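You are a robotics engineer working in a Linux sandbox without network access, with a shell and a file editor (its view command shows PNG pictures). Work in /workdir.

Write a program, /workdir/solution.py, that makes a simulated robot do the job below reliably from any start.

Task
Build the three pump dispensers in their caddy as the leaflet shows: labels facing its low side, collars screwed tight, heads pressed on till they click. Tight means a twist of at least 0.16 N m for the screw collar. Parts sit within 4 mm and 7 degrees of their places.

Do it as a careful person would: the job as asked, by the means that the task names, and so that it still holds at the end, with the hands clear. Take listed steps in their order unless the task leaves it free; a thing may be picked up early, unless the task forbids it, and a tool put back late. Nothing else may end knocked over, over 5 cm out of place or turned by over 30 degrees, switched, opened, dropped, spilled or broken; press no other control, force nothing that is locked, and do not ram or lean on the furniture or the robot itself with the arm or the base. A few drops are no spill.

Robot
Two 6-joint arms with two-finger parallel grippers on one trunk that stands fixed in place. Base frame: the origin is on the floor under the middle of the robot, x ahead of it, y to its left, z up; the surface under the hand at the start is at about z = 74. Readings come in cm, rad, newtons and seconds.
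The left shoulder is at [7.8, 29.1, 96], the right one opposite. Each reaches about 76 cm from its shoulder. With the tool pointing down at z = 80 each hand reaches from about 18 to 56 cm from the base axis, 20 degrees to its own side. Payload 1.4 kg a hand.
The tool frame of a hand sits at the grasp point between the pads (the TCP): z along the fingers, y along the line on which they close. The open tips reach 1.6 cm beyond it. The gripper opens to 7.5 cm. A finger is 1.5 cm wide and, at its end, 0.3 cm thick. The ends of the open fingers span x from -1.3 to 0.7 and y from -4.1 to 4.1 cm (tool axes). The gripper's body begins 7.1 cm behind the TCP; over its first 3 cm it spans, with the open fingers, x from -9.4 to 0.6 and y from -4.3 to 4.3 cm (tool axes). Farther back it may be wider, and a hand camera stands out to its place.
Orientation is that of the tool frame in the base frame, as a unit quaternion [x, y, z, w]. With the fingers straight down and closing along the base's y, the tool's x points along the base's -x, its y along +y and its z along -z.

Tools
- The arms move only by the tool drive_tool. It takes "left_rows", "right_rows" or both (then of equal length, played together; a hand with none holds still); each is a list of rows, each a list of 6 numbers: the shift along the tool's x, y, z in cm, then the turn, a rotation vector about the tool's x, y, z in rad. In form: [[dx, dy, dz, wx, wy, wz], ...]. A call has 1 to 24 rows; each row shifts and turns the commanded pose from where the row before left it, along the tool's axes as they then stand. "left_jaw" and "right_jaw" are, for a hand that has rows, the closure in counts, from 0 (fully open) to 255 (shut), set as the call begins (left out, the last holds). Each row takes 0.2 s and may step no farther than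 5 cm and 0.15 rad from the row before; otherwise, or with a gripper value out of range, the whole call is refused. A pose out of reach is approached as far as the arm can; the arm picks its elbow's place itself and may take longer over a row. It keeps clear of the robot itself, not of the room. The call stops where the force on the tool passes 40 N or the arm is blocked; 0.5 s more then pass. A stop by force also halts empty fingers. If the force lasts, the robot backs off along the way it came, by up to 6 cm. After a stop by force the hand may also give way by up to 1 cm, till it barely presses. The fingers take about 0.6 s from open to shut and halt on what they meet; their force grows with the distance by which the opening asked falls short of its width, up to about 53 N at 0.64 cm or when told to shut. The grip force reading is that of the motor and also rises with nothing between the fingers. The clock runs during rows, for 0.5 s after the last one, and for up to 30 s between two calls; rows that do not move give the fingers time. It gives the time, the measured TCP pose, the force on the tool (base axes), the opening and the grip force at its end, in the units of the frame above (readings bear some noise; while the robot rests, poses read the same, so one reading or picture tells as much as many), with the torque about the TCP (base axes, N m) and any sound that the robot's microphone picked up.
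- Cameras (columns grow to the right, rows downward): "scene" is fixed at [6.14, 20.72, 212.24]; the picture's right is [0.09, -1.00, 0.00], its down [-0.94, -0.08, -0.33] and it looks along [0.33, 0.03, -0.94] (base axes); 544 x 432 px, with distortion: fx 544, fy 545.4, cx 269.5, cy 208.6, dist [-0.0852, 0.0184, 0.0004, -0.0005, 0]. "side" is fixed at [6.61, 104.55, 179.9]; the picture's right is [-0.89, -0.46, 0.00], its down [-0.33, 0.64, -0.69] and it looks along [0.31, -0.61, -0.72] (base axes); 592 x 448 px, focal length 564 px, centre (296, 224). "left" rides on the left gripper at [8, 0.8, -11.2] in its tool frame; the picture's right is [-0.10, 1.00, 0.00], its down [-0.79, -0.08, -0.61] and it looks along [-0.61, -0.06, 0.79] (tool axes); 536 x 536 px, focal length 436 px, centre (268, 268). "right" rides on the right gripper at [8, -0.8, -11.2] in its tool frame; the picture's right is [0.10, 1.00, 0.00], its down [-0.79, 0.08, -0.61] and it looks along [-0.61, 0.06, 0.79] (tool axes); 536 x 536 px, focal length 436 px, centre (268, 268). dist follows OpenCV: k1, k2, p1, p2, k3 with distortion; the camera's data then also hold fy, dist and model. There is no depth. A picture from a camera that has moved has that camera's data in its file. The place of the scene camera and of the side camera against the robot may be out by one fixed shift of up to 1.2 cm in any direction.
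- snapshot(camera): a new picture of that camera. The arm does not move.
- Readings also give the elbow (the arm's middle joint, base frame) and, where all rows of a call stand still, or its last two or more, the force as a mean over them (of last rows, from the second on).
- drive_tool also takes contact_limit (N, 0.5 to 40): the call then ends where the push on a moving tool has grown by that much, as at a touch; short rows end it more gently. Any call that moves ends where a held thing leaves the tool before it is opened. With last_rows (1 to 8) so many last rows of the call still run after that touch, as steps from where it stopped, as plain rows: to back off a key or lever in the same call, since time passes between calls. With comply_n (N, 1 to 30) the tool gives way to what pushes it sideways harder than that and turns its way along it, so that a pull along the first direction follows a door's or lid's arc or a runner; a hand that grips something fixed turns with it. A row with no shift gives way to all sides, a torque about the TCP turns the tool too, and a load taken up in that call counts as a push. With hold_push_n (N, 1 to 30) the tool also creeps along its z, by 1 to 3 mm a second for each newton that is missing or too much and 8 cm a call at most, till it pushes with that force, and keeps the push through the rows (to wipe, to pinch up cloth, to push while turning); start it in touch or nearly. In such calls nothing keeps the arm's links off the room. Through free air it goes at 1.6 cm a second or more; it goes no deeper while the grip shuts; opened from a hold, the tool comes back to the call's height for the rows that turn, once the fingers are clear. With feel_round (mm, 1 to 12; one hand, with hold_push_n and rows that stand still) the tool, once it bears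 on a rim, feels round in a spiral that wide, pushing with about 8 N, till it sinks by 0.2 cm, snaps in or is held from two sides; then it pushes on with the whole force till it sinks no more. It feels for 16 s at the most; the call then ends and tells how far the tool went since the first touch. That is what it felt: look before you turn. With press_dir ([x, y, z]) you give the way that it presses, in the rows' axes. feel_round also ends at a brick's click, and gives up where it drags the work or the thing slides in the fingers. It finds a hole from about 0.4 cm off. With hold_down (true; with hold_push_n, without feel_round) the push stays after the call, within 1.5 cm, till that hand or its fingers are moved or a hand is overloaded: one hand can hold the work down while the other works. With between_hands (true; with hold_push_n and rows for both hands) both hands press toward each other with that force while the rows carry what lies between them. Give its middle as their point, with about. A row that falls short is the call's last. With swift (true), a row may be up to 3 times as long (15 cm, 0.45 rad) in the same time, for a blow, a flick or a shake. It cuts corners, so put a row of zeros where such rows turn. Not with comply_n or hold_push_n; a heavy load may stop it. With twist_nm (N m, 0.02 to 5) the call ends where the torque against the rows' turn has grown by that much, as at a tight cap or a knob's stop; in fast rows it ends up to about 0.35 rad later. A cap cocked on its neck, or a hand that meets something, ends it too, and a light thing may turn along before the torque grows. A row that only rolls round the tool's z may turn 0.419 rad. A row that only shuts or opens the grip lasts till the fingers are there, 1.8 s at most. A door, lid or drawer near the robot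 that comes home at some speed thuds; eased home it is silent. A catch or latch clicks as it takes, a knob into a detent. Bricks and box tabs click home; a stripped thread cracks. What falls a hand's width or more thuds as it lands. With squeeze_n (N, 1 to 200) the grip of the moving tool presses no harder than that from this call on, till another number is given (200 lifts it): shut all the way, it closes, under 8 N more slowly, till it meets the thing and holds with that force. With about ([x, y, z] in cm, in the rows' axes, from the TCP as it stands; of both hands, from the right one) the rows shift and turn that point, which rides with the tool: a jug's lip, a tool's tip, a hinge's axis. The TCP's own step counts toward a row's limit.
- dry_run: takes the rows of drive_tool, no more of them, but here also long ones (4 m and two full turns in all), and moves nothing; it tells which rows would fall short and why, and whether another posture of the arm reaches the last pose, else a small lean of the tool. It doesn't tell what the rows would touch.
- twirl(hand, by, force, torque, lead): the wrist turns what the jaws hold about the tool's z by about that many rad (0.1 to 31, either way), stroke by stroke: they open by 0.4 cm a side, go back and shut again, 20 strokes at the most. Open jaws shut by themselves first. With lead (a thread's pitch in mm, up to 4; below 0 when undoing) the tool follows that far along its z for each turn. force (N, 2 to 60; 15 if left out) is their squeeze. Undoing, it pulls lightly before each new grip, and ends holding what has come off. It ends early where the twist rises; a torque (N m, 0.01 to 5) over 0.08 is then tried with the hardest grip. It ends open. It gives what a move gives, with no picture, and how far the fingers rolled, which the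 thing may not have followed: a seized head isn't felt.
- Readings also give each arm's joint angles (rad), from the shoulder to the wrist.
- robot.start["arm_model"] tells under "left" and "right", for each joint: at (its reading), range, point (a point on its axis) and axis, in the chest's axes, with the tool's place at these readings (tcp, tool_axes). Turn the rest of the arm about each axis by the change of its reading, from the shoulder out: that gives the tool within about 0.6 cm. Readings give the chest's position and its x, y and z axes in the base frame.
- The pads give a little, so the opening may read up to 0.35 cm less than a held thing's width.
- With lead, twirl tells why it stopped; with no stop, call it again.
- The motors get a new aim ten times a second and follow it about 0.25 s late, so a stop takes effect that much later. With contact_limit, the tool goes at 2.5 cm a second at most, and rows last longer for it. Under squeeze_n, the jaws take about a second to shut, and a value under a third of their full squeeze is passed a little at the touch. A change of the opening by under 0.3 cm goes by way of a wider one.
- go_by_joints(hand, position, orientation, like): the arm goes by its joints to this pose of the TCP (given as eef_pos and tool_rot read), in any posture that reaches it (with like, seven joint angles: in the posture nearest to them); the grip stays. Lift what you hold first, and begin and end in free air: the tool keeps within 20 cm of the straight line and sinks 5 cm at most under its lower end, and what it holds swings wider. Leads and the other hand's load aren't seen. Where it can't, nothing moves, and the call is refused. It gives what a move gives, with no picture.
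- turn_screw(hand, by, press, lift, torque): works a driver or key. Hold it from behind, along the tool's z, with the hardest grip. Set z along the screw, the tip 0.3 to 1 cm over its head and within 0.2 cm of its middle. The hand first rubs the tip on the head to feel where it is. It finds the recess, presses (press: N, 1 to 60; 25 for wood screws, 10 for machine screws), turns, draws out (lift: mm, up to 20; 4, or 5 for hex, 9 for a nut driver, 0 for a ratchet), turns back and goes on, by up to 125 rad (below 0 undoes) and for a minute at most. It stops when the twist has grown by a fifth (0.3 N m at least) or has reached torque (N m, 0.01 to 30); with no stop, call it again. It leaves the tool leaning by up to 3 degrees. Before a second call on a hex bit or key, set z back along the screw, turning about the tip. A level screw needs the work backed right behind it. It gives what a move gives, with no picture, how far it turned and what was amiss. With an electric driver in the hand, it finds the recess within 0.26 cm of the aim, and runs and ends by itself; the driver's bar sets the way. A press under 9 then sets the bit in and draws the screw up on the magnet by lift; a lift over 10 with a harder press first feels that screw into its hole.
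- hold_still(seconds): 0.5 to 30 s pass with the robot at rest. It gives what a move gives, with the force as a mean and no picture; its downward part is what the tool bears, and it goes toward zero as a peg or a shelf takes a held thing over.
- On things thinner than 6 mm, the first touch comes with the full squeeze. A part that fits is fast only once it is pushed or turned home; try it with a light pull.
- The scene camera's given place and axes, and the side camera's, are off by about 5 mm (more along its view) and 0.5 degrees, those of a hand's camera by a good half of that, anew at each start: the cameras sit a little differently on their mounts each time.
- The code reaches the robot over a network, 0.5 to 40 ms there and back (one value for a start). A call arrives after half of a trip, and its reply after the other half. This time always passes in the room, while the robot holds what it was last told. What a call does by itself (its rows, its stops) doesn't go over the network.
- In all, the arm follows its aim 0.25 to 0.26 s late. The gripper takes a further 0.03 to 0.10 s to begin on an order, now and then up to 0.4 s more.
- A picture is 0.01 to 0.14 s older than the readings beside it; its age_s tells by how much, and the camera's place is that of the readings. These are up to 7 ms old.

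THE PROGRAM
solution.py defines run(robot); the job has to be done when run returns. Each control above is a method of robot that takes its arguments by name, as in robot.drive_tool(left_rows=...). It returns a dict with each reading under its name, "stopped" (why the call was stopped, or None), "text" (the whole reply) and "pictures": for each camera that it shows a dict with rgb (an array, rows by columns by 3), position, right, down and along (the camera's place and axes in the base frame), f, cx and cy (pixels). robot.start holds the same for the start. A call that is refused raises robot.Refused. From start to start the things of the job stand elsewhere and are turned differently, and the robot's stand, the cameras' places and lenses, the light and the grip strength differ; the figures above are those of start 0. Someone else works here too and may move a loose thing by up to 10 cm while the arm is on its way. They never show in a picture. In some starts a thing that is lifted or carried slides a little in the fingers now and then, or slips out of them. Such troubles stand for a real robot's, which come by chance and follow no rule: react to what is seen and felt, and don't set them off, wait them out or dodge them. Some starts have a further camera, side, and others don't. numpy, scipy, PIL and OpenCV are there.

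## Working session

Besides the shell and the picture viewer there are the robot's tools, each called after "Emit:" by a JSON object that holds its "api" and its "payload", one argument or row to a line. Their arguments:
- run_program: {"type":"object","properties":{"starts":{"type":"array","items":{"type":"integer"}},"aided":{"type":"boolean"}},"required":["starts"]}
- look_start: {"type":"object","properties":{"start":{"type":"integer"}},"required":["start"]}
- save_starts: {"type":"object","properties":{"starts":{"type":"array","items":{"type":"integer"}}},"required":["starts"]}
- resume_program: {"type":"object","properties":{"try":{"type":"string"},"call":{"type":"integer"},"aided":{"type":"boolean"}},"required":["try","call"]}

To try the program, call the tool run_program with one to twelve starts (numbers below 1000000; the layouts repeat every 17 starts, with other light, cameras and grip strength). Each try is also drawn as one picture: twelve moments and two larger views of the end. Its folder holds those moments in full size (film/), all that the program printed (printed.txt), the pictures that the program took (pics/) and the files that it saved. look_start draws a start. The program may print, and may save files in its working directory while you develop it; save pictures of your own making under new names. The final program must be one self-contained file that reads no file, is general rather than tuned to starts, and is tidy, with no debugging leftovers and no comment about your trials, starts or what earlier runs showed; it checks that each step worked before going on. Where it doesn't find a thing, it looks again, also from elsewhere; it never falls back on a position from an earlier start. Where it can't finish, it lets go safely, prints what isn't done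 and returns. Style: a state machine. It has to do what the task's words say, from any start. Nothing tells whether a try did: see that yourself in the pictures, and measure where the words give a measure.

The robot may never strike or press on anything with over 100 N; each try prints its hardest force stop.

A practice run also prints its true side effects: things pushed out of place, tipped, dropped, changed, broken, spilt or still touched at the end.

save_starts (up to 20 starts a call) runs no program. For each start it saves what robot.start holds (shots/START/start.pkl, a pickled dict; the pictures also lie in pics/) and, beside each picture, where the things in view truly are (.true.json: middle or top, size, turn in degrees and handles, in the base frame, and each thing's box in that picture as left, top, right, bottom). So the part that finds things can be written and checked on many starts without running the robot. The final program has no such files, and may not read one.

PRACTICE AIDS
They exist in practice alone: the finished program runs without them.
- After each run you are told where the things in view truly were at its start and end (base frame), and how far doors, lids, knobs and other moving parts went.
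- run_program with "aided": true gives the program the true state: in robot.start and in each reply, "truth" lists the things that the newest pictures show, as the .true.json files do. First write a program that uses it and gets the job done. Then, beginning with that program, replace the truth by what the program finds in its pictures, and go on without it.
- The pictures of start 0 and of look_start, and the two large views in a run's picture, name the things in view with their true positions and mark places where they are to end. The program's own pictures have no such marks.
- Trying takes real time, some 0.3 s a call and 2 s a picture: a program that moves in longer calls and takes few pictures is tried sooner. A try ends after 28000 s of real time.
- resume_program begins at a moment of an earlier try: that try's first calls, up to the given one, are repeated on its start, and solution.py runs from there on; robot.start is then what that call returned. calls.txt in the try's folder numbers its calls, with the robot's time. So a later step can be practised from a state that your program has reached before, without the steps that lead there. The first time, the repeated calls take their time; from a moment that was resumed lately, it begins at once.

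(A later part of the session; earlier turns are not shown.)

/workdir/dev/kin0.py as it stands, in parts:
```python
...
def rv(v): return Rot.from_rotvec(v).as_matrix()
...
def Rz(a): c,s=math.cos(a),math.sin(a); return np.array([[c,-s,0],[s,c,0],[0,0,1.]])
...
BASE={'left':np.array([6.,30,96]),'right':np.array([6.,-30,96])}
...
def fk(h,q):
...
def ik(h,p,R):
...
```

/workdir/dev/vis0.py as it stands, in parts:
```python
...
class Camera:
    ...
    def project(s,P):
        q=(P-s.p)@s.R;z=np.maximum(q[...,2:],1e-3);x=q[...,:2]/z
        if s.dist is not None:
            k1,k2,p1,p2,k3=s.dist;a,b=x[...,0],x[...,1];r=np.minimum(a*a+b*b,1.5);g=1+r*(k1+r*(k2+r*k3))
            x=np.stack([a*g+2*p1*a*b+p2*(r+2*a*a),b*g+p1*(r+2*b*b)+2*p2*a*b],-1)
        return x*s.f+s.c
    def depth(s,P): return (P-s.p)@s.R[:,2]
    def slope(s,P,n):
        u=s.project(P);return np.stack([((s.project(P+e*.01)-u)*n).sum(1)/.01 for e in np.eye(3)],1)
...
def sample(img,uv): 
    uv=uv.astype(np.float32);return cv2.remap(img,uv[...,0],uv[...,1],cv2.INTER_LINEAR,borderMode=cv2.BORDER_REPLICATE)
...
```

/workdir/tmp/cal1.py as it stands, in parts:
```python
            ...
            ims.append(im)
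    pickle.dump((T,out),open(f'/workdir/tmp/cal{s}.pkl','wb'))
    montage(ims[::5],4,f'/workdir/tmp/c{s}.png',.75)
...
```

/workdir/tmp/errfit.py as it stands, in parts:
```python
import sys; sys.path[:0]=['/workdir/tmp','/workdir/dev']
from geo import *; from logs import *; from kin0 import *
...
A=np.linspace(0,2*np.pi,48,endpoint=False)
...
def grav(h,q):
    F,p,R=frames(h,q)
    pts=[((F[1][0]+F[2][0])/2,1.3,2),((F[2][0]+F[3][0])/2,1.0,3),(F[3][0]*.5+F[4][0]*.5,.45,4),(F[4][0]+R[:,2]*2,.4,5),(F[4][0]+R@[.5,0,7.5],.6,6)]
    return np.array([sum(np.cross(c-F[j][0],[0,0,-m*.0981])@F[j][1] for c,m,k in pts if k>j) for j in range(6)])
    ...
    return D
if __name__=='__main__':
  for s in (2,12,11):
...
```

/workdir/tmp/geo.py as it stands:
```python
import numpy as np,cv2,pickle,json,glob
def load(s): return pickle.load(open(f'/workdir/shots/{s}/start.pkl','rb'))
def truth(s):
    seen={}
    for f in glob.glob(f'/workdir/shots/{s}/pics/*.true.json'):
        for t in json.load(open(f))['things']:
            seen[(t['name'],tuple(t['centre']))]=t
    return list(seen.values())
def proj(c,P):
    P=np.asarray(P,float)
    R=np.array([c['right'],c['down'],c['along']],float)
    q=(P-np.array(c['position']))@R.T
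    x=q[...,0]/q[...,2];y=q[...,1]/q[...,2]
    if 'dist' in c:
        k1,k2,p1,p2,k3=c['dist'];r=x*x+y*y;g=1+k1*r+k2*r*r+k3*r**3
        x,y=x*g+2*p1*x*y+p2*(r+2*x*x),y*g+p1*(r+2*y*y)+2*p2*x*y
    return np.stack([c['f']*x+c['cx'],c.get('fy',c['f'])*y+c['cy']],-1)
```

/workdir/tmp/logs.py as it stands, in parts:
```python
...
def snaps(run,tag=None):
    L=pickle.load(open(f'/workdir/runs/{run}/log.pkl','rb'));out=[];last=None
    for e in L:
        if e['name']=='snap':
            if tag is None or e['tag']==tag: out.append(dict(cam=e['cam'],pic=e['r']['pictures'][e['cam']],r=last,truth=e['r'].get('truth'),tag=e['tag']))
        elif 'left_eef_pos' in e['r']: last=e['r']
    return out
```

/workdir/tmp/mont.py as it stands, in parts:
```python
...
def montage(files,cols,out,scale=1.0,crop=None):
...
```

View /workdir/tmp/c2.png

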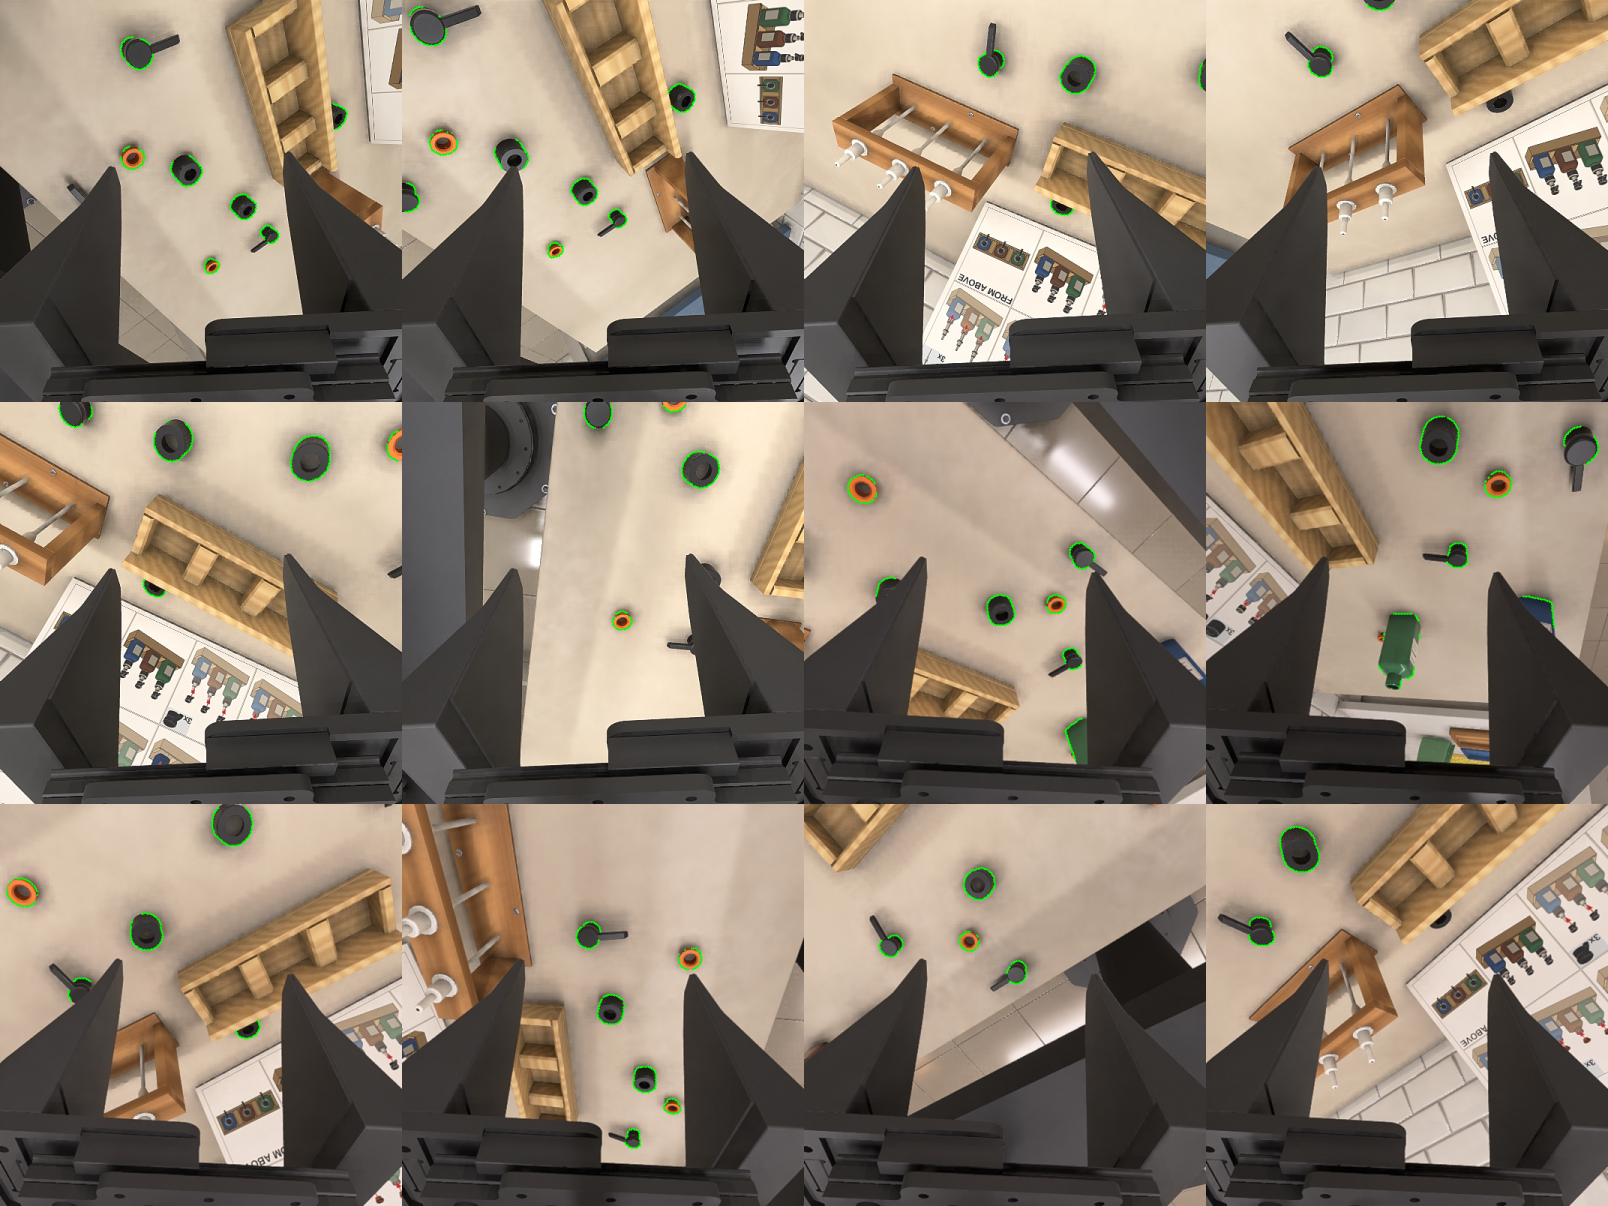

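```bash
cd /workdir; cat > tmp/cal2.py <<'E'
import sys; sys.path[:0]=['/workdir/tmp','/workdir/dev']
from kin0 import *; from vis0 import *
from errfit import frames,grav
np.set_printoptions(precision=2,suppress=True,linewidth=220)
PIC=dict(position=[0,0,0],right=[1,0,0],down=[0,1,0],along=[0,0,1],f=436.,cx=268,cy=268,rgb=np.zeros((536,536,3)))
def solve(s,flex=True,nuis=1e-5,extra=False,quiet=False,back=False):
    T,D=pickle.load(open(f'/workdir/tmp/cal{s}.pkl','rb'))
    D=[d for d in D if len(d['meas'])>=2]
    for d in D: d['q']=ik(d['h'],d['p'],d['R'])
    D=[d for d in D if d['q'] is not None]
    names=sorted(set(t[0] for t in T));NA=6+6+6+6+12
    iT=2*NA;iB=iT+3*len(T);iN=iB+2*len(names);n=iN+6*len(D)
    sig=np.r_[np.tile(np.r_[[.05]*6,[.5]*3,[.01]*3,[.01 if flex else 1e-7]*6,[.01 if back else 1e-7]*6,np.r_[[.5]*3,[.02]*3,[.5]*3,[.02]*3]*(1 if extra else 1e-5)],2),np.tile([.04,.04,.01],len(T)),[.5]*(2*len(names)),np.tile(np.ones(6)*nuis,len(D))]
    x=np.zeros(n)
    def campose(d,a,nu):
        g=d.setdefault('g',grav(d['h'],d['q']))
        p,R=fk(d['h'],d['q']+a[:6]+a[12:18]*g+a[18:24]*np.tanh(g/.1)+nu)
        B=rv(a[27:30]);p=BASE[d['h']]+B@(p-BASE[d['h']])+a[24:27];R=B@R
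        return p+R@(d['R'].T@(d['cp0']-d['p'])+a[6:9]),R@rv(a[9:12])@d['R'].T@d['cR0']
    for it in range(7):
        H=np.diag(sig**-2.);g=-x/sig**2;E=[]
        for k,d in enumerate(D):
            a0=NA*(d['h']=='right');idx=np.r_[a0:a0+30,iN+6*k:iN+6*k+6];v=x[idx]
            f=lambda v:campose(d,v[:30],v[30:])
            cp,cR=f(v);Jc=np.zeros((6,36))
            for j in range(36):
                w=v.copy();w[j]+=1e-5;p2,R2=f(w);A=R2@cR.T;Jc[:,j]=np.r_[p2-cp,A[2,1],A[0,2],A[1,0]]/1e-5
            cam=Camera(PIC,cp,cR);es=[]
            for ti,P,um,nn,w,_,I in d['meas']:
                name,R,p=T[ti];t=x[iT+3*ti:iT+3*ti+3];W=P@(Rz(t[2])@R).T+p+[t[0],t[1],0]
                ib=iB+2*names.index(name)+(d['h']=='right')
                e=((um-cam.project(W))*nn).sum(1)-x[ib];G=cam.slope(W,nn)
                sc=[30,10,3,1.5,1,1,1][it];ww=w/(1+(e/sc)**2)
                J=np.c_[-np.c_[G,np.cross(W-cp,G)]@Jc,G[:,:2],np.cross(W-p,G)[:,2],np.ones(len(e))];ii=np.r_[idx,iT+3*ti:iT+3*ti+3,ib]
                H[np.ix_(ii,ii)]+=J.T@(ww[:,None]*J);g[ii]+=J.T@(ww*e);es.append(e[w>w.max()*.5])
            E.append(np.median(abs(np.concatenate(es)))*1.48)
        x+=np.linalg.solve(H,g)
    E=np.array(E);sd=np.sqrt(np.diag(np.linalg.inv(H)))
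    print(s,'flex',flex,'back',back,'extra',extra,'nuis',nuis,'px: med %.2f p90 %.2f'%(np.median(E),np.percentile(E,90)))
    if not quiet:
        for a in(0,NA):
            print('  off',x[a:a+6]*1e3,'cam',x[a+6:a+9],x[a+9:a+12]*1e3,'flex',x[a+12:a+18]*1e3,*(['back',x[a+18:a+24]*1e3] if back else []),*(['base',x[a+24:a+27],x[a+27:a+30]*1e3] if extra else []))
        print('  bias',dict(zip(names,np.round(x[iB:iN].reshape(-1,2),2).tolist())))
    return D,x[iN:].reshape(-1,6),sd[iN:].reshape(-1,6)
if __name__=='__main__':
  for s in (2,12,11):
    solve(s,False,quiet=True);solve(s,True);solve(s,True,back=True);solve(s,True,back=True,extra=True);D,nu,sd=solve(s,True,.003,back=True,quiet=True);print('   nuis sd',nu.std(0)*1e3,np.median(sd,0)*1e3)
E
export OMP_NUM_THREADS=1 OPENBLAS_NUM_THREADS=1; time python3 tmp/cal2.py
```

```text
2 flex False back False extra False nuis 1e-05 px: med 0.88 p90 2.22
2 flex True back False extra False nuis 1e-05 px: med 0.93 p90 2.05
  off [  9.3  -23.83  41.25 -37.67  15.77  15.12] cam [ 0.08 -0.28  0.15] [  1.82  -3.57 -27.91] flex [-1.82  1.48 -4.51 14.78 29.87 17.03]
  off [-13.05  -6.02 -11.2   -3.87 -25.02  -7.2 ] cam [ 0.23  0.09 -0.32] [ 4.21  1.74 18.41] flex [ 1.56  1.04  3.07  3.44 17.63 13.5 ]
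  bias {'blue bottle': [1.44, -1.38], 'brown bottle': [0.0, -0.82], 'green bottle': [0.01, 0.05], 'neck seal': [0.08, 0.09], 'pump head': [-0.22, -0.32], 'screw collar': [-0.16, -0.23]}
2 flex True back True extra False nuis 1e-05 px: med 0.79 p90 1.82
  off [  9.6  -19.57  30.46 -37.87  16.27  17.88] cam [ 0.14 -0.28  0.13] [  1.64  -5.81 -26.2 ] flex [-1.29  1.32 -2.65  7.26 -7.88  0.49] back [-1.29 -0.78  1.22  2.03  5.22 16.09]
  off [-12.95  -5.26   1.44  -9.5  -25.1  -14.73] cam [ 0.23  0.18 -0.4 ] [ 4.28  1.8  25.69] flex [ 2.1   1.    1.23  1.67 13.18  2.02] back [ 2.1  -0.21  0.06  2.75  0.13  2.49]
  bias {'blue bottle': [1.48, -1.41], 'brown bottle': [0.0, -0.9], 'green bottle': [-0.01, 0.07], 'neck seal': [0.08, 0.07], 'pump head': [-0.23, -0.33], 'screw collar': [-0.14, -0.25]}
2 flex True back True extra True nuis 1e-05 px: med 0.71 p90 1.81
  off [ 12.36 -11.76  19.15 -37.54  15.69  52.39] cam [0.09 0.22 0.18] [ 3.48 -5.35  8.5 ] flex [ 1.45  1.09 -1.22  5.54 -2.09  3.06] back [ 1.45 -0.47  0.77  2.39  4.51 17.12] base [-0.34 -0.19 -0.06] [ 2.52 -8.33  9.61]
  off [ -7.4  -15.32   1.64  -5.88 -26.76 -49.16] cam [ 0.3   0.56 -0.55] [ 2.43 -0.04 60.18] flex [ 4.44  1.21  1.51 -2.    0.41  4.83] back [ 4.44 -0.61  0.07  2.95  0.9   9.48] base [ 0.15  0.05 -0.48] [-7.62 -7.57 -1.19]
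  bias {'blue bottle': [0.42, -0.86], 'brown bottle': [0.0, -0.48], 'green bottle': [-0.29, 0.03], 'neck seal': [0.06, 0.01], 'pump head': [-0.29, -0.36], 'screw collar': [-0.08, -0.18]}
2 flex True back True extra False nuis 0.003 px: med 0.80 p90 1.97
   nuis sd [1.84 1.36 1.25 1.59 2.12 1.65] [1.3  1.8  2.33 2.04 1.67 1.56]
12 flex False back False extra False nuis 1e-05 px: med 1.54 p90 2.96
12 flex True back False extra False nuis 1e-05 px: med 1.44 p90 2.80
  off [ 23.43 -17.06  41.68 -39.97  37.63  36.64] cam [ 1.05 -0.   -1.16] [-8.58 -5.28 -8.41] flex [-1.14  1.13 -2.81  8.68 18.85 22.72]
  off [ -3.45  53.74 -61.32  52.69  41.93  12.73] cam [ 0.04  0.2  -0.39] [ 5.65 -3.18 13.12] flex [  0.39  -1.82   4.91   6.54 -17.19  43.87]
  bias {'blue bottle': [0.03, 0.26], 'brown bottle': [0.54, 0.45], 'green bottle': [-0.74, -0.48], 'neck seal': [-0.17, -0.16], 'pump head': [-0.49, -0.03], 'screw collar': [-0.36, -0.11]}
12 flex True back True extra False nuis 1e-05 px: med 1.36 p90 2.54
  off [ 23.76 -20.26  29.02 -40.8   36.12  29.53] cam [ 1.04 -0.   -1.09] [ -6.51  -5.08 -14.87] flex [ -1.25   1.28   0.05   1.66 -16.82   1.54] back [-1.25 -0.81  1.16  2.24  6.24 26.76]
  off [ -3.41  54.15 -68.87  53.26  42.23  13.81] cam [ 0.11  0.17 -0.4 ] [ 4.47 -5.43 12.27] flex [  0.18  -1.86   6.88  -3.45 -25.68   3.29] back [ 0.18  2.17 -2.75  2.75  1.43 31.12]
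  bias {'blue bottle': [-0.12, 0.2], 'brown bottle': [0.57, 0.09], 'green bottle': [-0.79, -0.71], 'neck seal': [-0.17, -0.17], 'pump head': [-0.48, -0.04], 'screw collar': [-0.39, -0.14]}
12 flex True back True extra True nuis 1e-05 px: med 1.13 p90 2.14
  off [ -5.73 -12.46  44.8  -44.53  35.14  14.52] cam [ 0.98 -0.14 -0.51] [ -5.59  -4.6  -27.75] flex [-1.66  1.74 -3.54 18.16 -0.58  1.47] back [-1.66 -0.5   1.79  1.67  6.64 29.44] base [-0.38 -0.44  0.47] [  3.08 -10.45 -12.3 ]
  off [  8.35   7.1   67.38  29.79  37.55 110.25] cam [-0.07 -1.14 -0.1 ] [  0.12  -5.06 -83.11] flex [ -8.2    0.33 -11.31  20.64 -13.66  -5.09] back [-8.2   0.28  2.7   3.73  4.08 22.6 ] base [ 0.94  0.43 -0.22] [ -5.44 -20.69   1.59]
  bias {'blue bottle': [-0.23, 0.16], 'brown bottle': [-0.35, 0.83], 'green bottle': [-0.81, -0.64], 'neck seal': [-0.16, -0.22], 'pump head': [-0.51, -0.29], 'screw collar': [-0.49, -0.28]}
12 flex True back True extra False nuis 0.003 px: med 1.21 p90 2.70
   nuis sd [2.69 1.51 1.68 2.03 3.13 3.22] [1.42 1.99 2.24 2.09 1.61 1.52]
11 flex False back False extra False nuis 1e-05 px: med 1.86 p90 3.82
11 flex True back False extra False nuis 1e-05 px: med 1.58 p90 3.77
  off [ 25.83 -27.13 143.74 -58.28  41.85  37.33] cam [ 0.18 -0.05 -0.31] [-0.88 -1.67 -7.26] flex [ -1.63   1.19 -20.89  22.97  33.65 -10.28]
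  off [ -7.47  29.45 -24.13  10.54  30.39  14.5 ] cam [ 0.25  1.12 -1.51] [ 4.21 -2.11 73.84] flex [  6.61  -0.19   4.8  -13.32 -20.9   35.62]
  bias {'blue bottle': [3.48, 1.74], 'brown bottle': [-1.79, 0.12], 'green bottle': [-1.4, -0.96], 'neck seal': [-0.25, 0.06], 'pump head': [-0.2, -0.21], 'screw collar': [-0.16, 0.04]}
11 flex True back True extra False nuis 1e-05 px: med 1.51 p90 3.68
  off [ 27.06 -23.65 124.52 -62.45  42.83  53.  ] cam [ 0.15  0.13 -0.48] [-0.79 -0.71  6.25] flex [ -1.08   1.13 -17.46  10.6   56.61  -1.86] back [ -1.08  -0.95   4.98   2.03  -4.25 -10.15]
  off [ -8.27  27.11 -27.4   22.74  30.67  13.28] cam [ 0.27  1.08 -1.47] [ 2.99 -2.8  73.48] flex [  6.57  -0.06   5.38 -10.26 -54.31   8.56] back [  6.57   1.08  -1.1  -11.91   5.04  26.91]
  bias {'blue bottle': [3.3, 1.9], 'brown bottle': [-1.54, -0.06], 'green bottle': [-1.28, -0.96], 'neck seal': [-0.28, -0.0], 'pump head': [-0.17, -0.23], 'screw collar': [-0.12, 0.06]}
11 flex True back True extra True nuis 1e-05 px: med 0.97 p90 2.48
  off [ 47.2   15.84  14.62 -50.12  41.19 114.95] cam [-0.04  0.93 -0.03] [-2.    1.18 70.68] flex [ 5.33  0.34 -2.38  0.93 81.43  5.07] back [ 5.33  0.63  0.58  2.49 -8.05  1.71] base [-1.14 -0.2   0.12] [  0.76 -13.83  34.96]
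  off [  5.36  15.44  62.35  -4.17  28.4  128.61] cam [ 0.16 -0.41 -0.66] [ -0.54  -1.3  -35.79] flex [ -2.68   0.23  -7.31  11.86 -13.23  -1.16] back [-2.68  0.62  2.49 -0.56  7.37 12.58] base [0.48 0.   0.25] [  1.69 -26.07   1.01]
  bias {'blue bottle': [-0.24, 0.92], 'brown bottle': [-1.37, -0.02], 'green bottle': [-0.61, -1.29], 'neck seal': [-0.24, -0.09], 'pump head': [-0.2, -0.34], 'screw collar': [-0.23, -0.24]}
11 flex True back True extra False nuis 0.003 px: med 0.94 p90 3.80
   nuis sd [2.54 1.74 2.06 2.71 2.57 2.64] [1.42 1.93 2.28 2.01 1.57 1.57]
real	8m16.378s
user	8m8.403s
sys	0m0.407s
```

```bash
cd /workdir; export OMP_NUM_THREADS=1 OPENBLAS_NUM_THREADS=1; python3 - <<'E'
import sys,time; sys.path[:0]=['/workdir/tmp','/workdir/dev']
from kin0 import *; from errfit import grav,frames
np.set_printoptions(precision=1,suppress=True,linewidth=220)
t=time.time()
for i in range(1000): fk('left',np.ones(6))
print(time.time()-t)
for s in (2,11):
  T,D=pickle.load(open(f'tmp/cal{s}.pkl','rb'))
  for k,d in enumerate(D):
    sd=np.sqrt(np.diag(np.linalg.inv(d['H'])))
    q=ik(d['h'],d['p'],d['R'])
    if sd[3:].max()>.0035 or q is None: continue
    Rt=d['cR']@d['cR0'].T@d['R'];pt=d['cp']-Rt@d['R'].T@(d['cp0']-d['p']);qt=ik(d['h'],pt,Rt)
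    if qt is None: continue
    dq=(qt-q)*1e3
    print(s,k,d['h'][0],len(d['meas']),'rms %.2f'%np.sqrt(np.mean(np.concatenate([m[5][m[4]>m[4].max()*.3] for m in d['meas']])**2)),'dq',dq,'sum %.0f'%dq[1:4].sum(),'dp',(pt-d['p'])*10,'q',q,'g',grav(d['h'],q)[3:]*10)
E
```

```text
0.12453818321228027
2 0 l 7 rms 0.32 dq [ 14.5 -22.7  22.  -33.1  22.   56.1] sum -34 dp [-0.4 -0.3  1.2] q [ 0.4 -0.4  2.3  0.7  1.6 -1.6] g [ 6.4 -0.2  0.1]
2 1 l 5 rms 0.31 dq [  5.9 -13.9  33.9 -53.4  15.5  48.5] sum -33 dp [ 2.7 -1.7 -3.5] q [ 0.5  0.5  1.2  1.4  1.4 -1.4] g [-0.9  0.6 -0. ]
2 2 l 5 rms 0.32 dq [  2.4   4.6  -3.  -24.1   9.8  44.7] sum -23 dp [ 6.5 -5.1 -1.6] q [0.6 0.3 1.3 1.5 1.7 1. ] g [-0.1 -0.2  0. ]
2 4 l 3 rms 0.18 dq [   7.3  -75.   147.6 -117.7   17.1   48.5] sum -45 dp [ 0.4 -2.7 -2.8] q [0.8 0.7 0.8 1.4 1.8 1. ] g [ 3.1 -0.9 -0. ]
2 5 l 8 rms 0.29 dq [ 17.5 -21.9  28.3 -40.1  21.8  54.4] sum -34 dp [-1.4 -2.3  1. ] q [ 0.3 -0.1  2.   0.7  1.4 -1.6] g [6.3 0.4 0.1]
2 6 l 6 rms 0.26 dq [  8.9 -19.8  23.4 -37.8  12.9  50.1] sum -34 dp [ 1.2 -3.3 -1.1] q [ 0.5 -0.1  1.8  1.3  1.8 -0.4] g [ 2.3 -1.2  0.1]
2 7 l 6 rms 0.30 dq [ 14.3 -25.2  47.6 -63.3  18.2  52.5] sum -41 dp [ 1.3 -5.2 -4.2] q [ 0.5  0.6  1.2  1.5  1.6 -0.5] g [-2.  -0.4 -0. ]
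2 9 l 7 rms 0.30 dq [  9.5 -30.   57.  -60.8  15.6  53.1] sum -34 dp [-0.  -1.9 -1.7] q [ 0.5  0.6  1.   1.5  1.5 -1.5] g [ 0.1 -0.1  0. ]
2 10 l 4 rms 0.32 dq [ 10.8 -19.3  36.  -48.   27.3  49.1] sum -31 dp [ 2.2 -3.5 -1.4] q [0.6 0.3 1.4 1.  1.3 1. ] g [ 4.9  1.3 -0.1]
2 18 l 4 rms 0.30 dq [ 16.4 -37.5  76.8 -77.   20.   56.3] sum -38 dp [-2.4 -6.  -4. ] q [ 0.7  0.7  1.   1.3  1.7 -0.2] g [ 1.5 -0.7  0. ]
2 20 l 5 rms 0.31 dq [  0.9 -31.8  56.2 -64.2  11.6  39.7] sum -40 dp [ 2.5 -0.7 -2. ] q [0.5 0.3 1.5 1.  1.5 1. ] g [ 3.3  0.8 -0.1]
2 24 l 6 rms 0.29 dq [ 16.6 -16.2  30.3 -46.5  20.8  53.5] sum -32 dp [ 0.2 -3.3 -1.1] q [ 0.5  0.3  1.5  1.2  1.4 -1.6] g [1.5 0.6 0. ]
2 26 l 7 rms 0.31 dq [  6.3 -23.9  46.9 -55.6  14.8  47.4] sum -33 dp [ 1.1 -1.9 -2.9] q [ 0.4  0.5  1.2  1.4  1.5 -0.8] g [ 1.1  0.3 -0. ]
2 28 l 5 rms 0.28 dq [  0.6 -49.2  79.5 -77.2  10.4  43.3] sum -47 dp [-1.1 -0.  -3.2] q [-0.3  0.5  1.2  1.5  1.4 -0.9] g [-1.2  0.7 -0. ]
2 29 l 5 rms 0.26 dq [  5.2 -35.4  68.6 -70.4  13.5  47. ] sum -37 dp [-0.9 -0.7 -2. ] q [ 0.4  0.5  1.2  1.1  1.4 -1.1] g [4.2 0.8 0.1]
2 30 r 7 rms 0.34 dq [-15.3  -7.    9.1  -2.9 -17.    2.8] sum -1 dp [ 0.8 -2.1  0.8] q [0.8 0.4 1.5 1.3 1.4 0.2] g [-0.6  0.9 -0. ]
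2 31 r 6 rms 0.31 dq [-23.3  -4.8   4.9   0.4 -26.7  -2. ] sum 1 dp [ 1.4 -3.5 -1. ] q [ 1.   0.2  1.6  1.2  1.7 -0.5] g [ 1.7 -1.   0.1]
2 35 r 6 rms 0.30 dq [ -5.9  -3.    8.6   1.2 -10.3   6.8] sum 7 dp [-0.9 -2.3 -1.6] q [ 0.9  0.5  1.2  1.   1.6 -0.3] g [ 4.6 -0.3  0. ]
2 38 r 4 rms 0.29 dq [  3.4 -11.8  18.8  -1.2  -4.8  17.8] sum 6 dp [-3.6  0.3  0.9] q [0.7 0.8 0.7 1.3 1.4 1.3] g [ 3.9  1.2 -0.1]
2 39 r 6 rms 0.31 dq [ -5.2   0.7   2.4   6.5 -21.6  13.3] sum 10 dp [-2.  -0.3 -0.2] q [1.  0.5 1.2 1.3 1.6 1.6] g [ 1.8  0.  -0. ]
2 40 r 5 rms 0.29 dq [-11.6 -29.3  45.1 -19.3 -19.1  10.9] sum -4 dp [-2.2 -4.1  1.6] q [0.7 0.6 1.1 1.3 1.5 1.2] g [ 1.9  0.7 -0. ]
2 42 r 6 rms 0.32 dq [ -8.6  -1.3  -2.5   3.9 -12.4   7.3] sum 0 dp [ 1.  -2.2  0.3] q [ 0.8  0.6  1.1  1.1  1.7 -1.3] g [ 5.3 -0.8  0.1]
2 43 r 7 rms 0.33 dq [-12.2 -15.7  30.5 -22.4 -15.5   4.7] sum -8 dp [-0.  -2.7 -1.3] q [ 0.4  0.7  1.   1.3  1.4 -0.8] g [ 1.7  0.5 -0. ]
2 44 r 4 rms 0.33 dq [ -8.9 -17.5  18.5  -2.9 -11.2  11.2] sum -2 dp [-2.8 -2.5  1.5] q [0.5 0.3 1.5 1.2 1.5 0.3] g [ 1.9  0.3 -0. ]
2 45 r 6 rms 0.31 dq [-14.9  -3.2   4.6  -7.4 -24.6   3.1] sum -6 dp [ 0.3 -1.  -1.6] q [ 0.5  0.3  1.6  1.2  1.7 -1. ] g [ 1.3 -1.   0. ]
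2 46 r 6 rms 0.32 dq [-13.4 -19.5  31.6 -25.4 -20.7  10.9] sum -13 dp [-0.8 -3.2 -1.6] q [ 0.6  0.5  1.2  1.2  1.7 -1.3] g [ 1.8 -1.1  0. ]
2 47 r 9 rms 0.33 dq [-17.9 -10.7   4.6  -3.4 -25.9   0.7] sum -9 dp [-0.4 -1.5  1.6] q [ 0.1 -0.3  2.2  0.6  1.4 -1.6] g [7.1 0.4 0.1]
2 48 r 5 rms 0.33 dq [ -9.7  10.5 -16.1  18.3 -27.    9.8] sum 13 dp [-0.5 -1.1 -0.6] q [1.  0.8 0.6 1.5 1.7 1.4] g [ 4.1 -0.1 -0.1]
2 51 r 7 rms 0.33 dq [  1.1 -10.4   7.3   5.8  -1.8   6.8] sum 3 dp [-3.1 -1.8  1.3] q [ 0.8  0.2  1.5  1.   1.5 -0.2] g [5.1 0.3 0. ]
2 52 r 7 rms 0.36 dq [-17.1 -14.9  20.2  -8.8 -20.    6.4] sum -3 dp [-0.2 -4.1 -0.6] q [ 0.9  0.3  1.6  1.1  1.6 -0.3] g [ 2.6 -0.3  0. ]
2 53 r 4 rms 0.25 dq [  6.8  -7.1  19.1  -4.9 -11.5  21.7] sum 7 dp [-5.   2.1 -1.8] q [0.8 0.7 0.9 1.4 1.8 1.7] g [ 2.2 -0.8 -0.1]
2 57 r 7 rms 0.31 dq [-12.4 -12.1  14.6  -4.3 -14.1   3.9] sum -2 dp [-1.2 -2.5  1. ] q [0.4 0.3 1.6 1.1 1.3 0. ] g [ 1.6  1.5 -0.1]
2 58 r 6 rms 0.28 dq [ -9.3 -24.1  41.5 -26.9 -11.5  12.9] sum -10 dp [-0.6 -3.6 -0.8] q [ 0.8  0.6  1.   1.3  1.6 -1.2] g [ 3.2 -0.2  0.1]
2 59 r 6 rms 0.29 dq [-10.2   0.7   0.6  11.4 -13.4   9.8] sum 13 dp [-0.3 -2.9 -0.5] q [0.9 0.3 1.6 0.9 1.5 0.7] g [ 4.6  0.3 -0.1]
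11 2 l 4 rms 0.29 dq [ 44.6 -15.8  14.8 -24.1  64.2  69.9] sum -25 dp [-2.3 -6.3  2. ] q [ 0.7 -0.   1.9  0.9  1.6 -0.1] g [ 4.6 -0.3  0. ]
11 3 l 5 rms 0.30 dq [ 41.9 -44.   30.1 -28.   61.3  58.4] sum -42 dp [-0.9 -2.1  1.1] q [ 0.3 -0.4  2.3  0.7  1.4  1.2] g [ 7.   1.  -0.2]
11 7 l 8 rms 0.28 dq [ 54.4 -32.5  36.  -33.   52.5  88.3] sum -30 dp [-4.2 -5.3  0.9] q [ 0.6 -0.2  2.   1.2  1.9 -0.9] g [ 1.  -1.8  0.1]
11 9 l 3 rms 0.31 dq [ 34.4 -31.   47.  -52.6  48.1  59.6] sum -37 dp [-2.2 -6.1 -1.1] q [0.6 0.3 1.7 1.  1.6 1.1] g [ 3.6  0.2 -0.1]
11 10 l 4 rms 0.25 dq [ 39.  -37.1  31.5 -37.4  59.2  68.6] sum -43 dp [-2.4 -2.7  3. ] q [ 0.3 -0.   1.8  1.2  1.4 -0.9] g [3.4 0.4 0. ]
11 12 l 6 rms 0.28 dq [ 10.  -42.3  42.7 -40.8  39.9  38.2] sum -40 dp [-1.   2.6 -2.5] q [-0.1 -0.   1.9  1.1  1.4  0.9] g [ 0.8  1.  -0. ]
11 14 l 5 rms 0.28 dq [ 21.5 -39.5  46.5 -47.3  52.8  48.7] sum -40 dp [-2.2  0.   1.3] q [ 0.   0.2  1.7  1.   1.3 -0.9] g [3.  0.9 0. ]
11 16 l 6 rms 0.29 dq [ 36.8 -33.   41.6 -37.9  45.5  65.4] sum -29 dp [-1.6 -5.3 -0.8] q [0.4 0.2 1.7 1.2 1.9 0.3] g [ 0.2 -1.5  0.1]
11 17 l 4 rms 0.36 dq [ -4.3 -43.1  22.3 -13.8  29.5  28.2] sum -35 dp [-3.5  4.2  4.7] q [-0.2 -0.1  1.9  1.   1.6  0.1] g [ 3.2 -0.  -0. ]
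11 18 l 4 rms 0.29 dq [ 37.9   6.5  -0.  -23.7  45.7  68.8] sum -17 dp [ -3.2 -12.3  -2.5] q [0.9 0.7 1.  1.5 1.9 0.1] g [-0.8 -1.4  0.1]
11 19 l 5 rms 0.25 dq [ 29.9 -42.1  42.8 -43.   49.   60.4] sum -42 dp [-3.5 -1.2  4.8] q [ 0.2 -0.   1.9  1.   1.7 -1.6] g [ 3.5 -1.1  0.1]
11 20 l 6 rms 0.33 dq [ 33.9 -30.5  51.6 -56.9  49.   64.6] sum -36 dp [-1.2 -5.8 -3.9] q [0.8 0.4 1.4 1.3 1.7 0.9] g [ 0.  -0.4  0. ]
11 24 l 4 rms 0.27 dq [ 17.9 -31.3  35.6 -35.6  36.8  55.4] sum -31 dp [ 0.6 -1.9  0.5] q [0.2 0.3 1.5 1.2 1.5 1. ] g [ 2.6  0.7 -0.1]
11 25 l 6 rms 0.27 dq [ 34.4 -30.7  52.6 -62.7  38.9  61.7] sum -41 dp [-2.3 -7.2 -4.5] q [0.8 0.5 1.3 1.4 1.6 1.4] g [-1.2  0.2  0. ]
11 26 l 8 rms 0.32 dq [ 17.5 -51.3  68.1 -66.   47.5  51.1] sum -49 dp [-3.1  1.3 -1.9] q [-0.1  0.3  1.5  1.4  1.4 -1. ] g [-1.4  0.8 -0.1]
11 28 l 6 rms 0.29 dq [ 33.9 -40.   42.4 -41.3  50.2  70. ] sum -39 dp [-3.5 -1.1  3. ] q [ 0.4 -0.1  1.9  1.2  1.8 -1.4] g [ 1.8 -1.4  0.1]
11 32 r 3 rms 0.34 dq [  0.8  25.6 -62.8  68.   41.3  87. ] sum 31 dp [-1.7 -5.2  0.5] q [0.7 0.9 0.5 1.2 1.4 0.3] g [ 6.6  0.9 -0.1]
11 33 r 8 rms 0.29 dq [ -1.6   3.2 -16.2  39.   28.7  79.7] sum 26 dp [-2.9 -9.5  0.8] q [ 0.7  0.1  1.8  0.8  1.7 -1.6] g [ 6.  -0.8  0.1]
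11 35 r 6 rms 0.31 dq [-10.2  13.1 -28.3  41.4  25.1  80.6] sum 26 dp [ -1.9 -10.4   0.8] q [ 0.5  0.4  1.4  1.   1.5 -1.4] g [3.9 0.  0.1]
11 37 r 5 rms 0.35 dq [ 10.6   0.2 -16.9  36.3  38.8  93.1] sum 20 dp [-6.4 -3.7  5.1] q [ 0.5  0.1  1.6  1.2  1.7 -0.8] g [ 2.4 -0.8  0.1]
11 39 r 5 rms 0.30 dq [ -2.1  10.3 -42.7  55.3  41.5  86.6] sum 23 dp [-4.8 -8.5  6.2] q [ 0.5  0.5  1.1  1.3  1.5 -0.9] g [3.3 0.3 0. ]
11 42 r 4 rms 0.25 dq [-17.4   3.8 -18.7  32.3  12.2  69.5] sum 17 dp [ 5.1 -6.2  3.2] q [0.8 0.4 1.4 1.2 1.8 1.2] g [ 2.5 -0.9 -0. ]
11 44 r 7 rms 0.32 dq [ -0.5   6.1 -24.8  42.8  36.5  87.5] sum 24 dp [-5.  -5.3  4.5] q [ 0.3  0.2  1.7  1.1  1.4 -0.7] g [ 1.9  0.6 -0. ]
11 46 r 5 rms 0.28 dq [-6.  -9.3 14.7 22.5 31.  77.8] sum 28 dp [ -0.5 -10.   -0.9] q [ 1.   0.7  0.9  1.2  1.5 -0.2] g [4.6 0.2 0. ]
11 48 r 8 rms 0.32 dq [ -8.3  19.3 -39.3  49.2  28.5  78.3] sum 29 dp [-4.8 -8.4  2.6] q [ 0.1 -0.2  1.9  1.   1.4 -1.8] g [5.  0.6 0.1]
11 49 r 6 rms 0.31 dq [ -3.   14.2 -33.7  56.   32.3  80.5] sum 36 dp [ 1.7 -4.2  1.7] q [0.8 0.3 1.6 0.9 1.5 0.8] g [ 5.2  0.4 -0.1]
11 50 r 7 rms 0.32 dq [-10.   20.6 -43.5  49.5  28.   80.4] sum 27 dp [  1.8 -11.9   1. ] q [ 1.   0.8  0.7  1.5  1.7 -1.3] g [ 3.6 -0.8  0.1]
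11 51 r 6 rms 0.32 dq [  5.6   3.9 -17.7  43.4  45.6  83.6] sum 30 dp [-2.4 -6.6  4. ] q [ 0.9  0.2  1.7  1.2  1.6 -0.2] g [ 1.7 -0.1  0. ]
11 52 r 7 rms 0.26 dq [ -4.2   1.9 -10.3  31.7  37.4  85.4] sum 23 dp [  0.1 -10.9   3.5] q [ 1.   0.5  1.2  1.3  1.8 -1.2] g [ 2.  -1.2  0.1]
11 55 r 9 rms 0.30 dq [-2.9 -1.7 -3.9 26.  42.4 82. ] sum 20 dp [ 0.6 -5.9  0.9] q [0.8 0.3 1.4 1.3 1.4 0.3] g [ 0.9  0.9 -0.1]
11 56 r 8 rms 0.34 dq [ -1.    7.3 -20.6  42.3  32.5  80.5] sum 29 dp [-3.6 -8.1  2.1] q [ 0.8  0.3  1.5  1.1  1.5 -0.9] g [ 3.7 -0.1  0.1]
11 58 r 10 rms 0.32 dq [-14.    0.3 -12.6  34.7  17.4  74.2] sum 22 dp [-6.5 -7.9 -0.3] q [ 0.3 -0.5  2.2  0.9  1.5 -1.3] g [6.9 0.1 0.1]
```

```bash
cd /workdir; export OMP_NUM_THREADS=1 OPENBLAS_NUM_THREADS=1; python3 - <<'E'
import sys,time; sys.path[:0]=['/workdir/tmp','/workdir/dev']
from kin0 import *; from vis0 import *; from logs import *; from mont import montage
best={}
for s in (2,12,11):
  T,D=pickle.load(open(f'tmp/cal{s}.pkl','rb'))
  S=snaps(f'004_start{s}','cal')
  for e,d in zip(S,D):
    cam=Camera(e['pic'],d['cp'],d['cR'])
    for name,R,p in T:
      if 'bottle' not in name: continue
      for k in range(4):
        F=R@Rz(k*np.pi/2);X,Z=np.meshgrid(np.arange(-3,3,.03),np.arange(11,0,-.03));P=np.stack([X,X*0-2.5,Z],-1)@F.T+p
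        u=cam.project(P);c=P[180,100];v=cam.p-c;sc=(v@-F[:,1])/np.linalg.norm(v)**2
        uu=u[40:330,20:180]
        if uu.min()<0 or uu.max()>535 or cam.depth(c)<0: continue
        im=sample(e['pic']['rgb'],u)
        g=im[40:330,40:160].astype(float);gr=((g.max(2)-g.min(2)<12)&(g.mean(2)<90)).mean()
        sc*=(1-gr)**4
        if sc>best.get((name,k),(0,))[0]: best[name,k]=(sc,im[...,::-1])
montage([best.get((c+' bottle',k),(0,np.zeros((9,9,3),np.uint8)))[1] for c in('green','brown','blue') for k in range(4)],6,'tmp/m1.png')
E
```

```text
(no output)
```

View /workdir/tmp/m1.png

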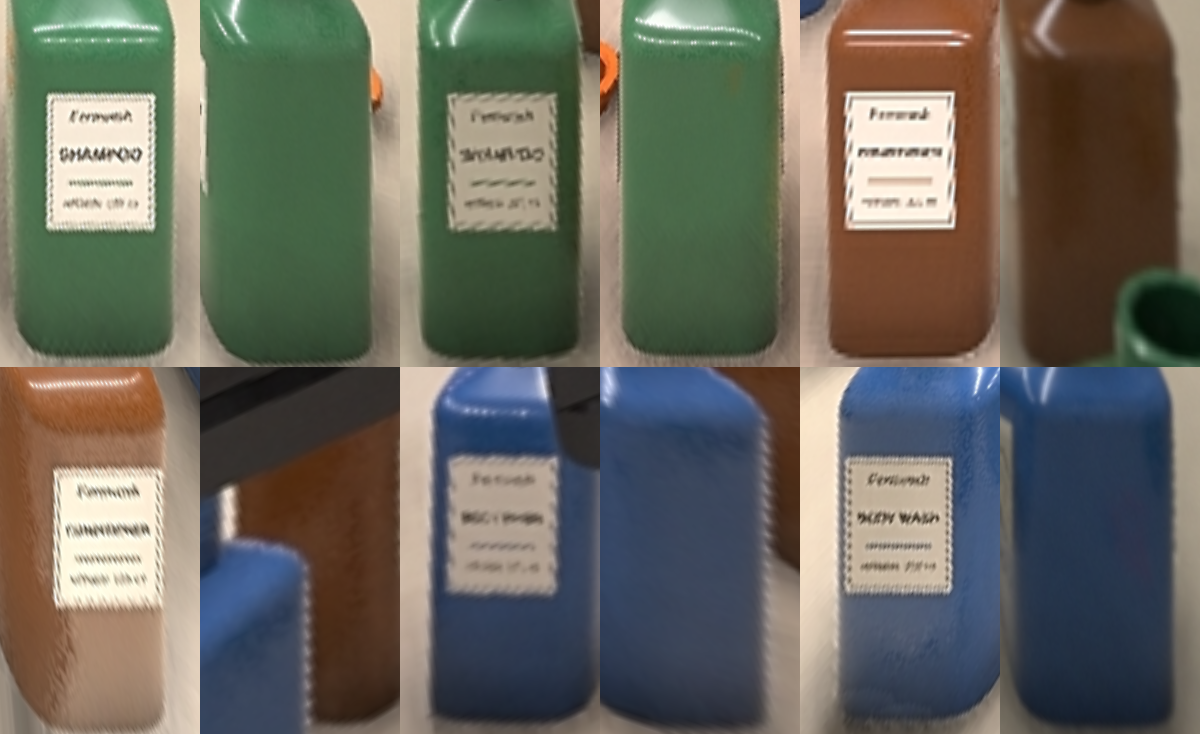

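```bash
cd /workdir; export OMP_NUM_THREADS=1 OPENBLAS_NUM_THREADS=1; python3 - <<'E'
import sys,time; sys.path[:0]=['/workdir/tmp','/workdir/dev']
from kin0 import *; from vis0 import *; from logs import *; from mont import montage; from geo import truth
out=[]
def rect(e,d,R,p,f,ext,res):
    cam=Camera(e['pic'],d['cp'],d['cR'])
    A,B=np.meshgrid(np.arange(ext[0],ext[1],res),np.arange(ext[3],ext[2],-res))
    im=sample(e['pic']['rgb'],cam.project(f(A,B)@R.T+p))[...,::-1].copy()
    for a in range(int(ext[0]),int(ext[1])+1):
        for b in range(int(ext[2]),int(ext[3])+1):
            cv2.circle(im,(int((a-ext[0])/res),int((ext[3]-b)/res)),2 if a and b else 3,(255,0,0) if a%5 and b%5 else (0,0,255),-1)
    return im
s=2
T,D=pickle.load(open(f'tmp/cal{s}.pkl','rb'));S=snaps(f'004_start{s}','cal')
t=[t for t in truth(s) if t['name']=='caddy'][0];R=Rz(np.radians(t['yaw']));p=np.r_[t['centre'][:2],74]
for k in (0,5,10,20,45,50): print(k,R.T@(D[k]['cp']-p))
out=[rect(S[k],D[k],R,p,lambda A,B:np.stack([A,B,A*0+z],-1),(-13,13,-6,6),.033) for k,z in((0,3.2),(20,3.2),(45,3.2),(50,3.2))]
out.append(cv2.resize(cv2.imread('runs/003_start0/pics/050_left.png')[140:370,30:490],None,fx=1.7,fy=1.7,interpolation=cv2.INTER_CUBIC)[::-1,::-1])
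out.append(cv2.resize(S[50]['pic']['rgb'][:260,150:,::-1],None,fx=1.5,fy=1.5,interpolation=cv2.INTER_CUBIC)[::-1,::-1])
montage(out,2,'tmp/m1.png')
E
```

```text
0 [-24.84530751 -19.5835304   31.81798339]
5 [-22.23963119 -11.72027109  32.62164632]
10 [  7.35816562 -25.32930221  35.2979351 ]
20 [  4.41831073 -23.28265699  32.49437633]
45 [ 35.57961728 -14.72980867  34.64207039]
50 [ 10.25809315 -15.46353965  40.4383232 ]
```

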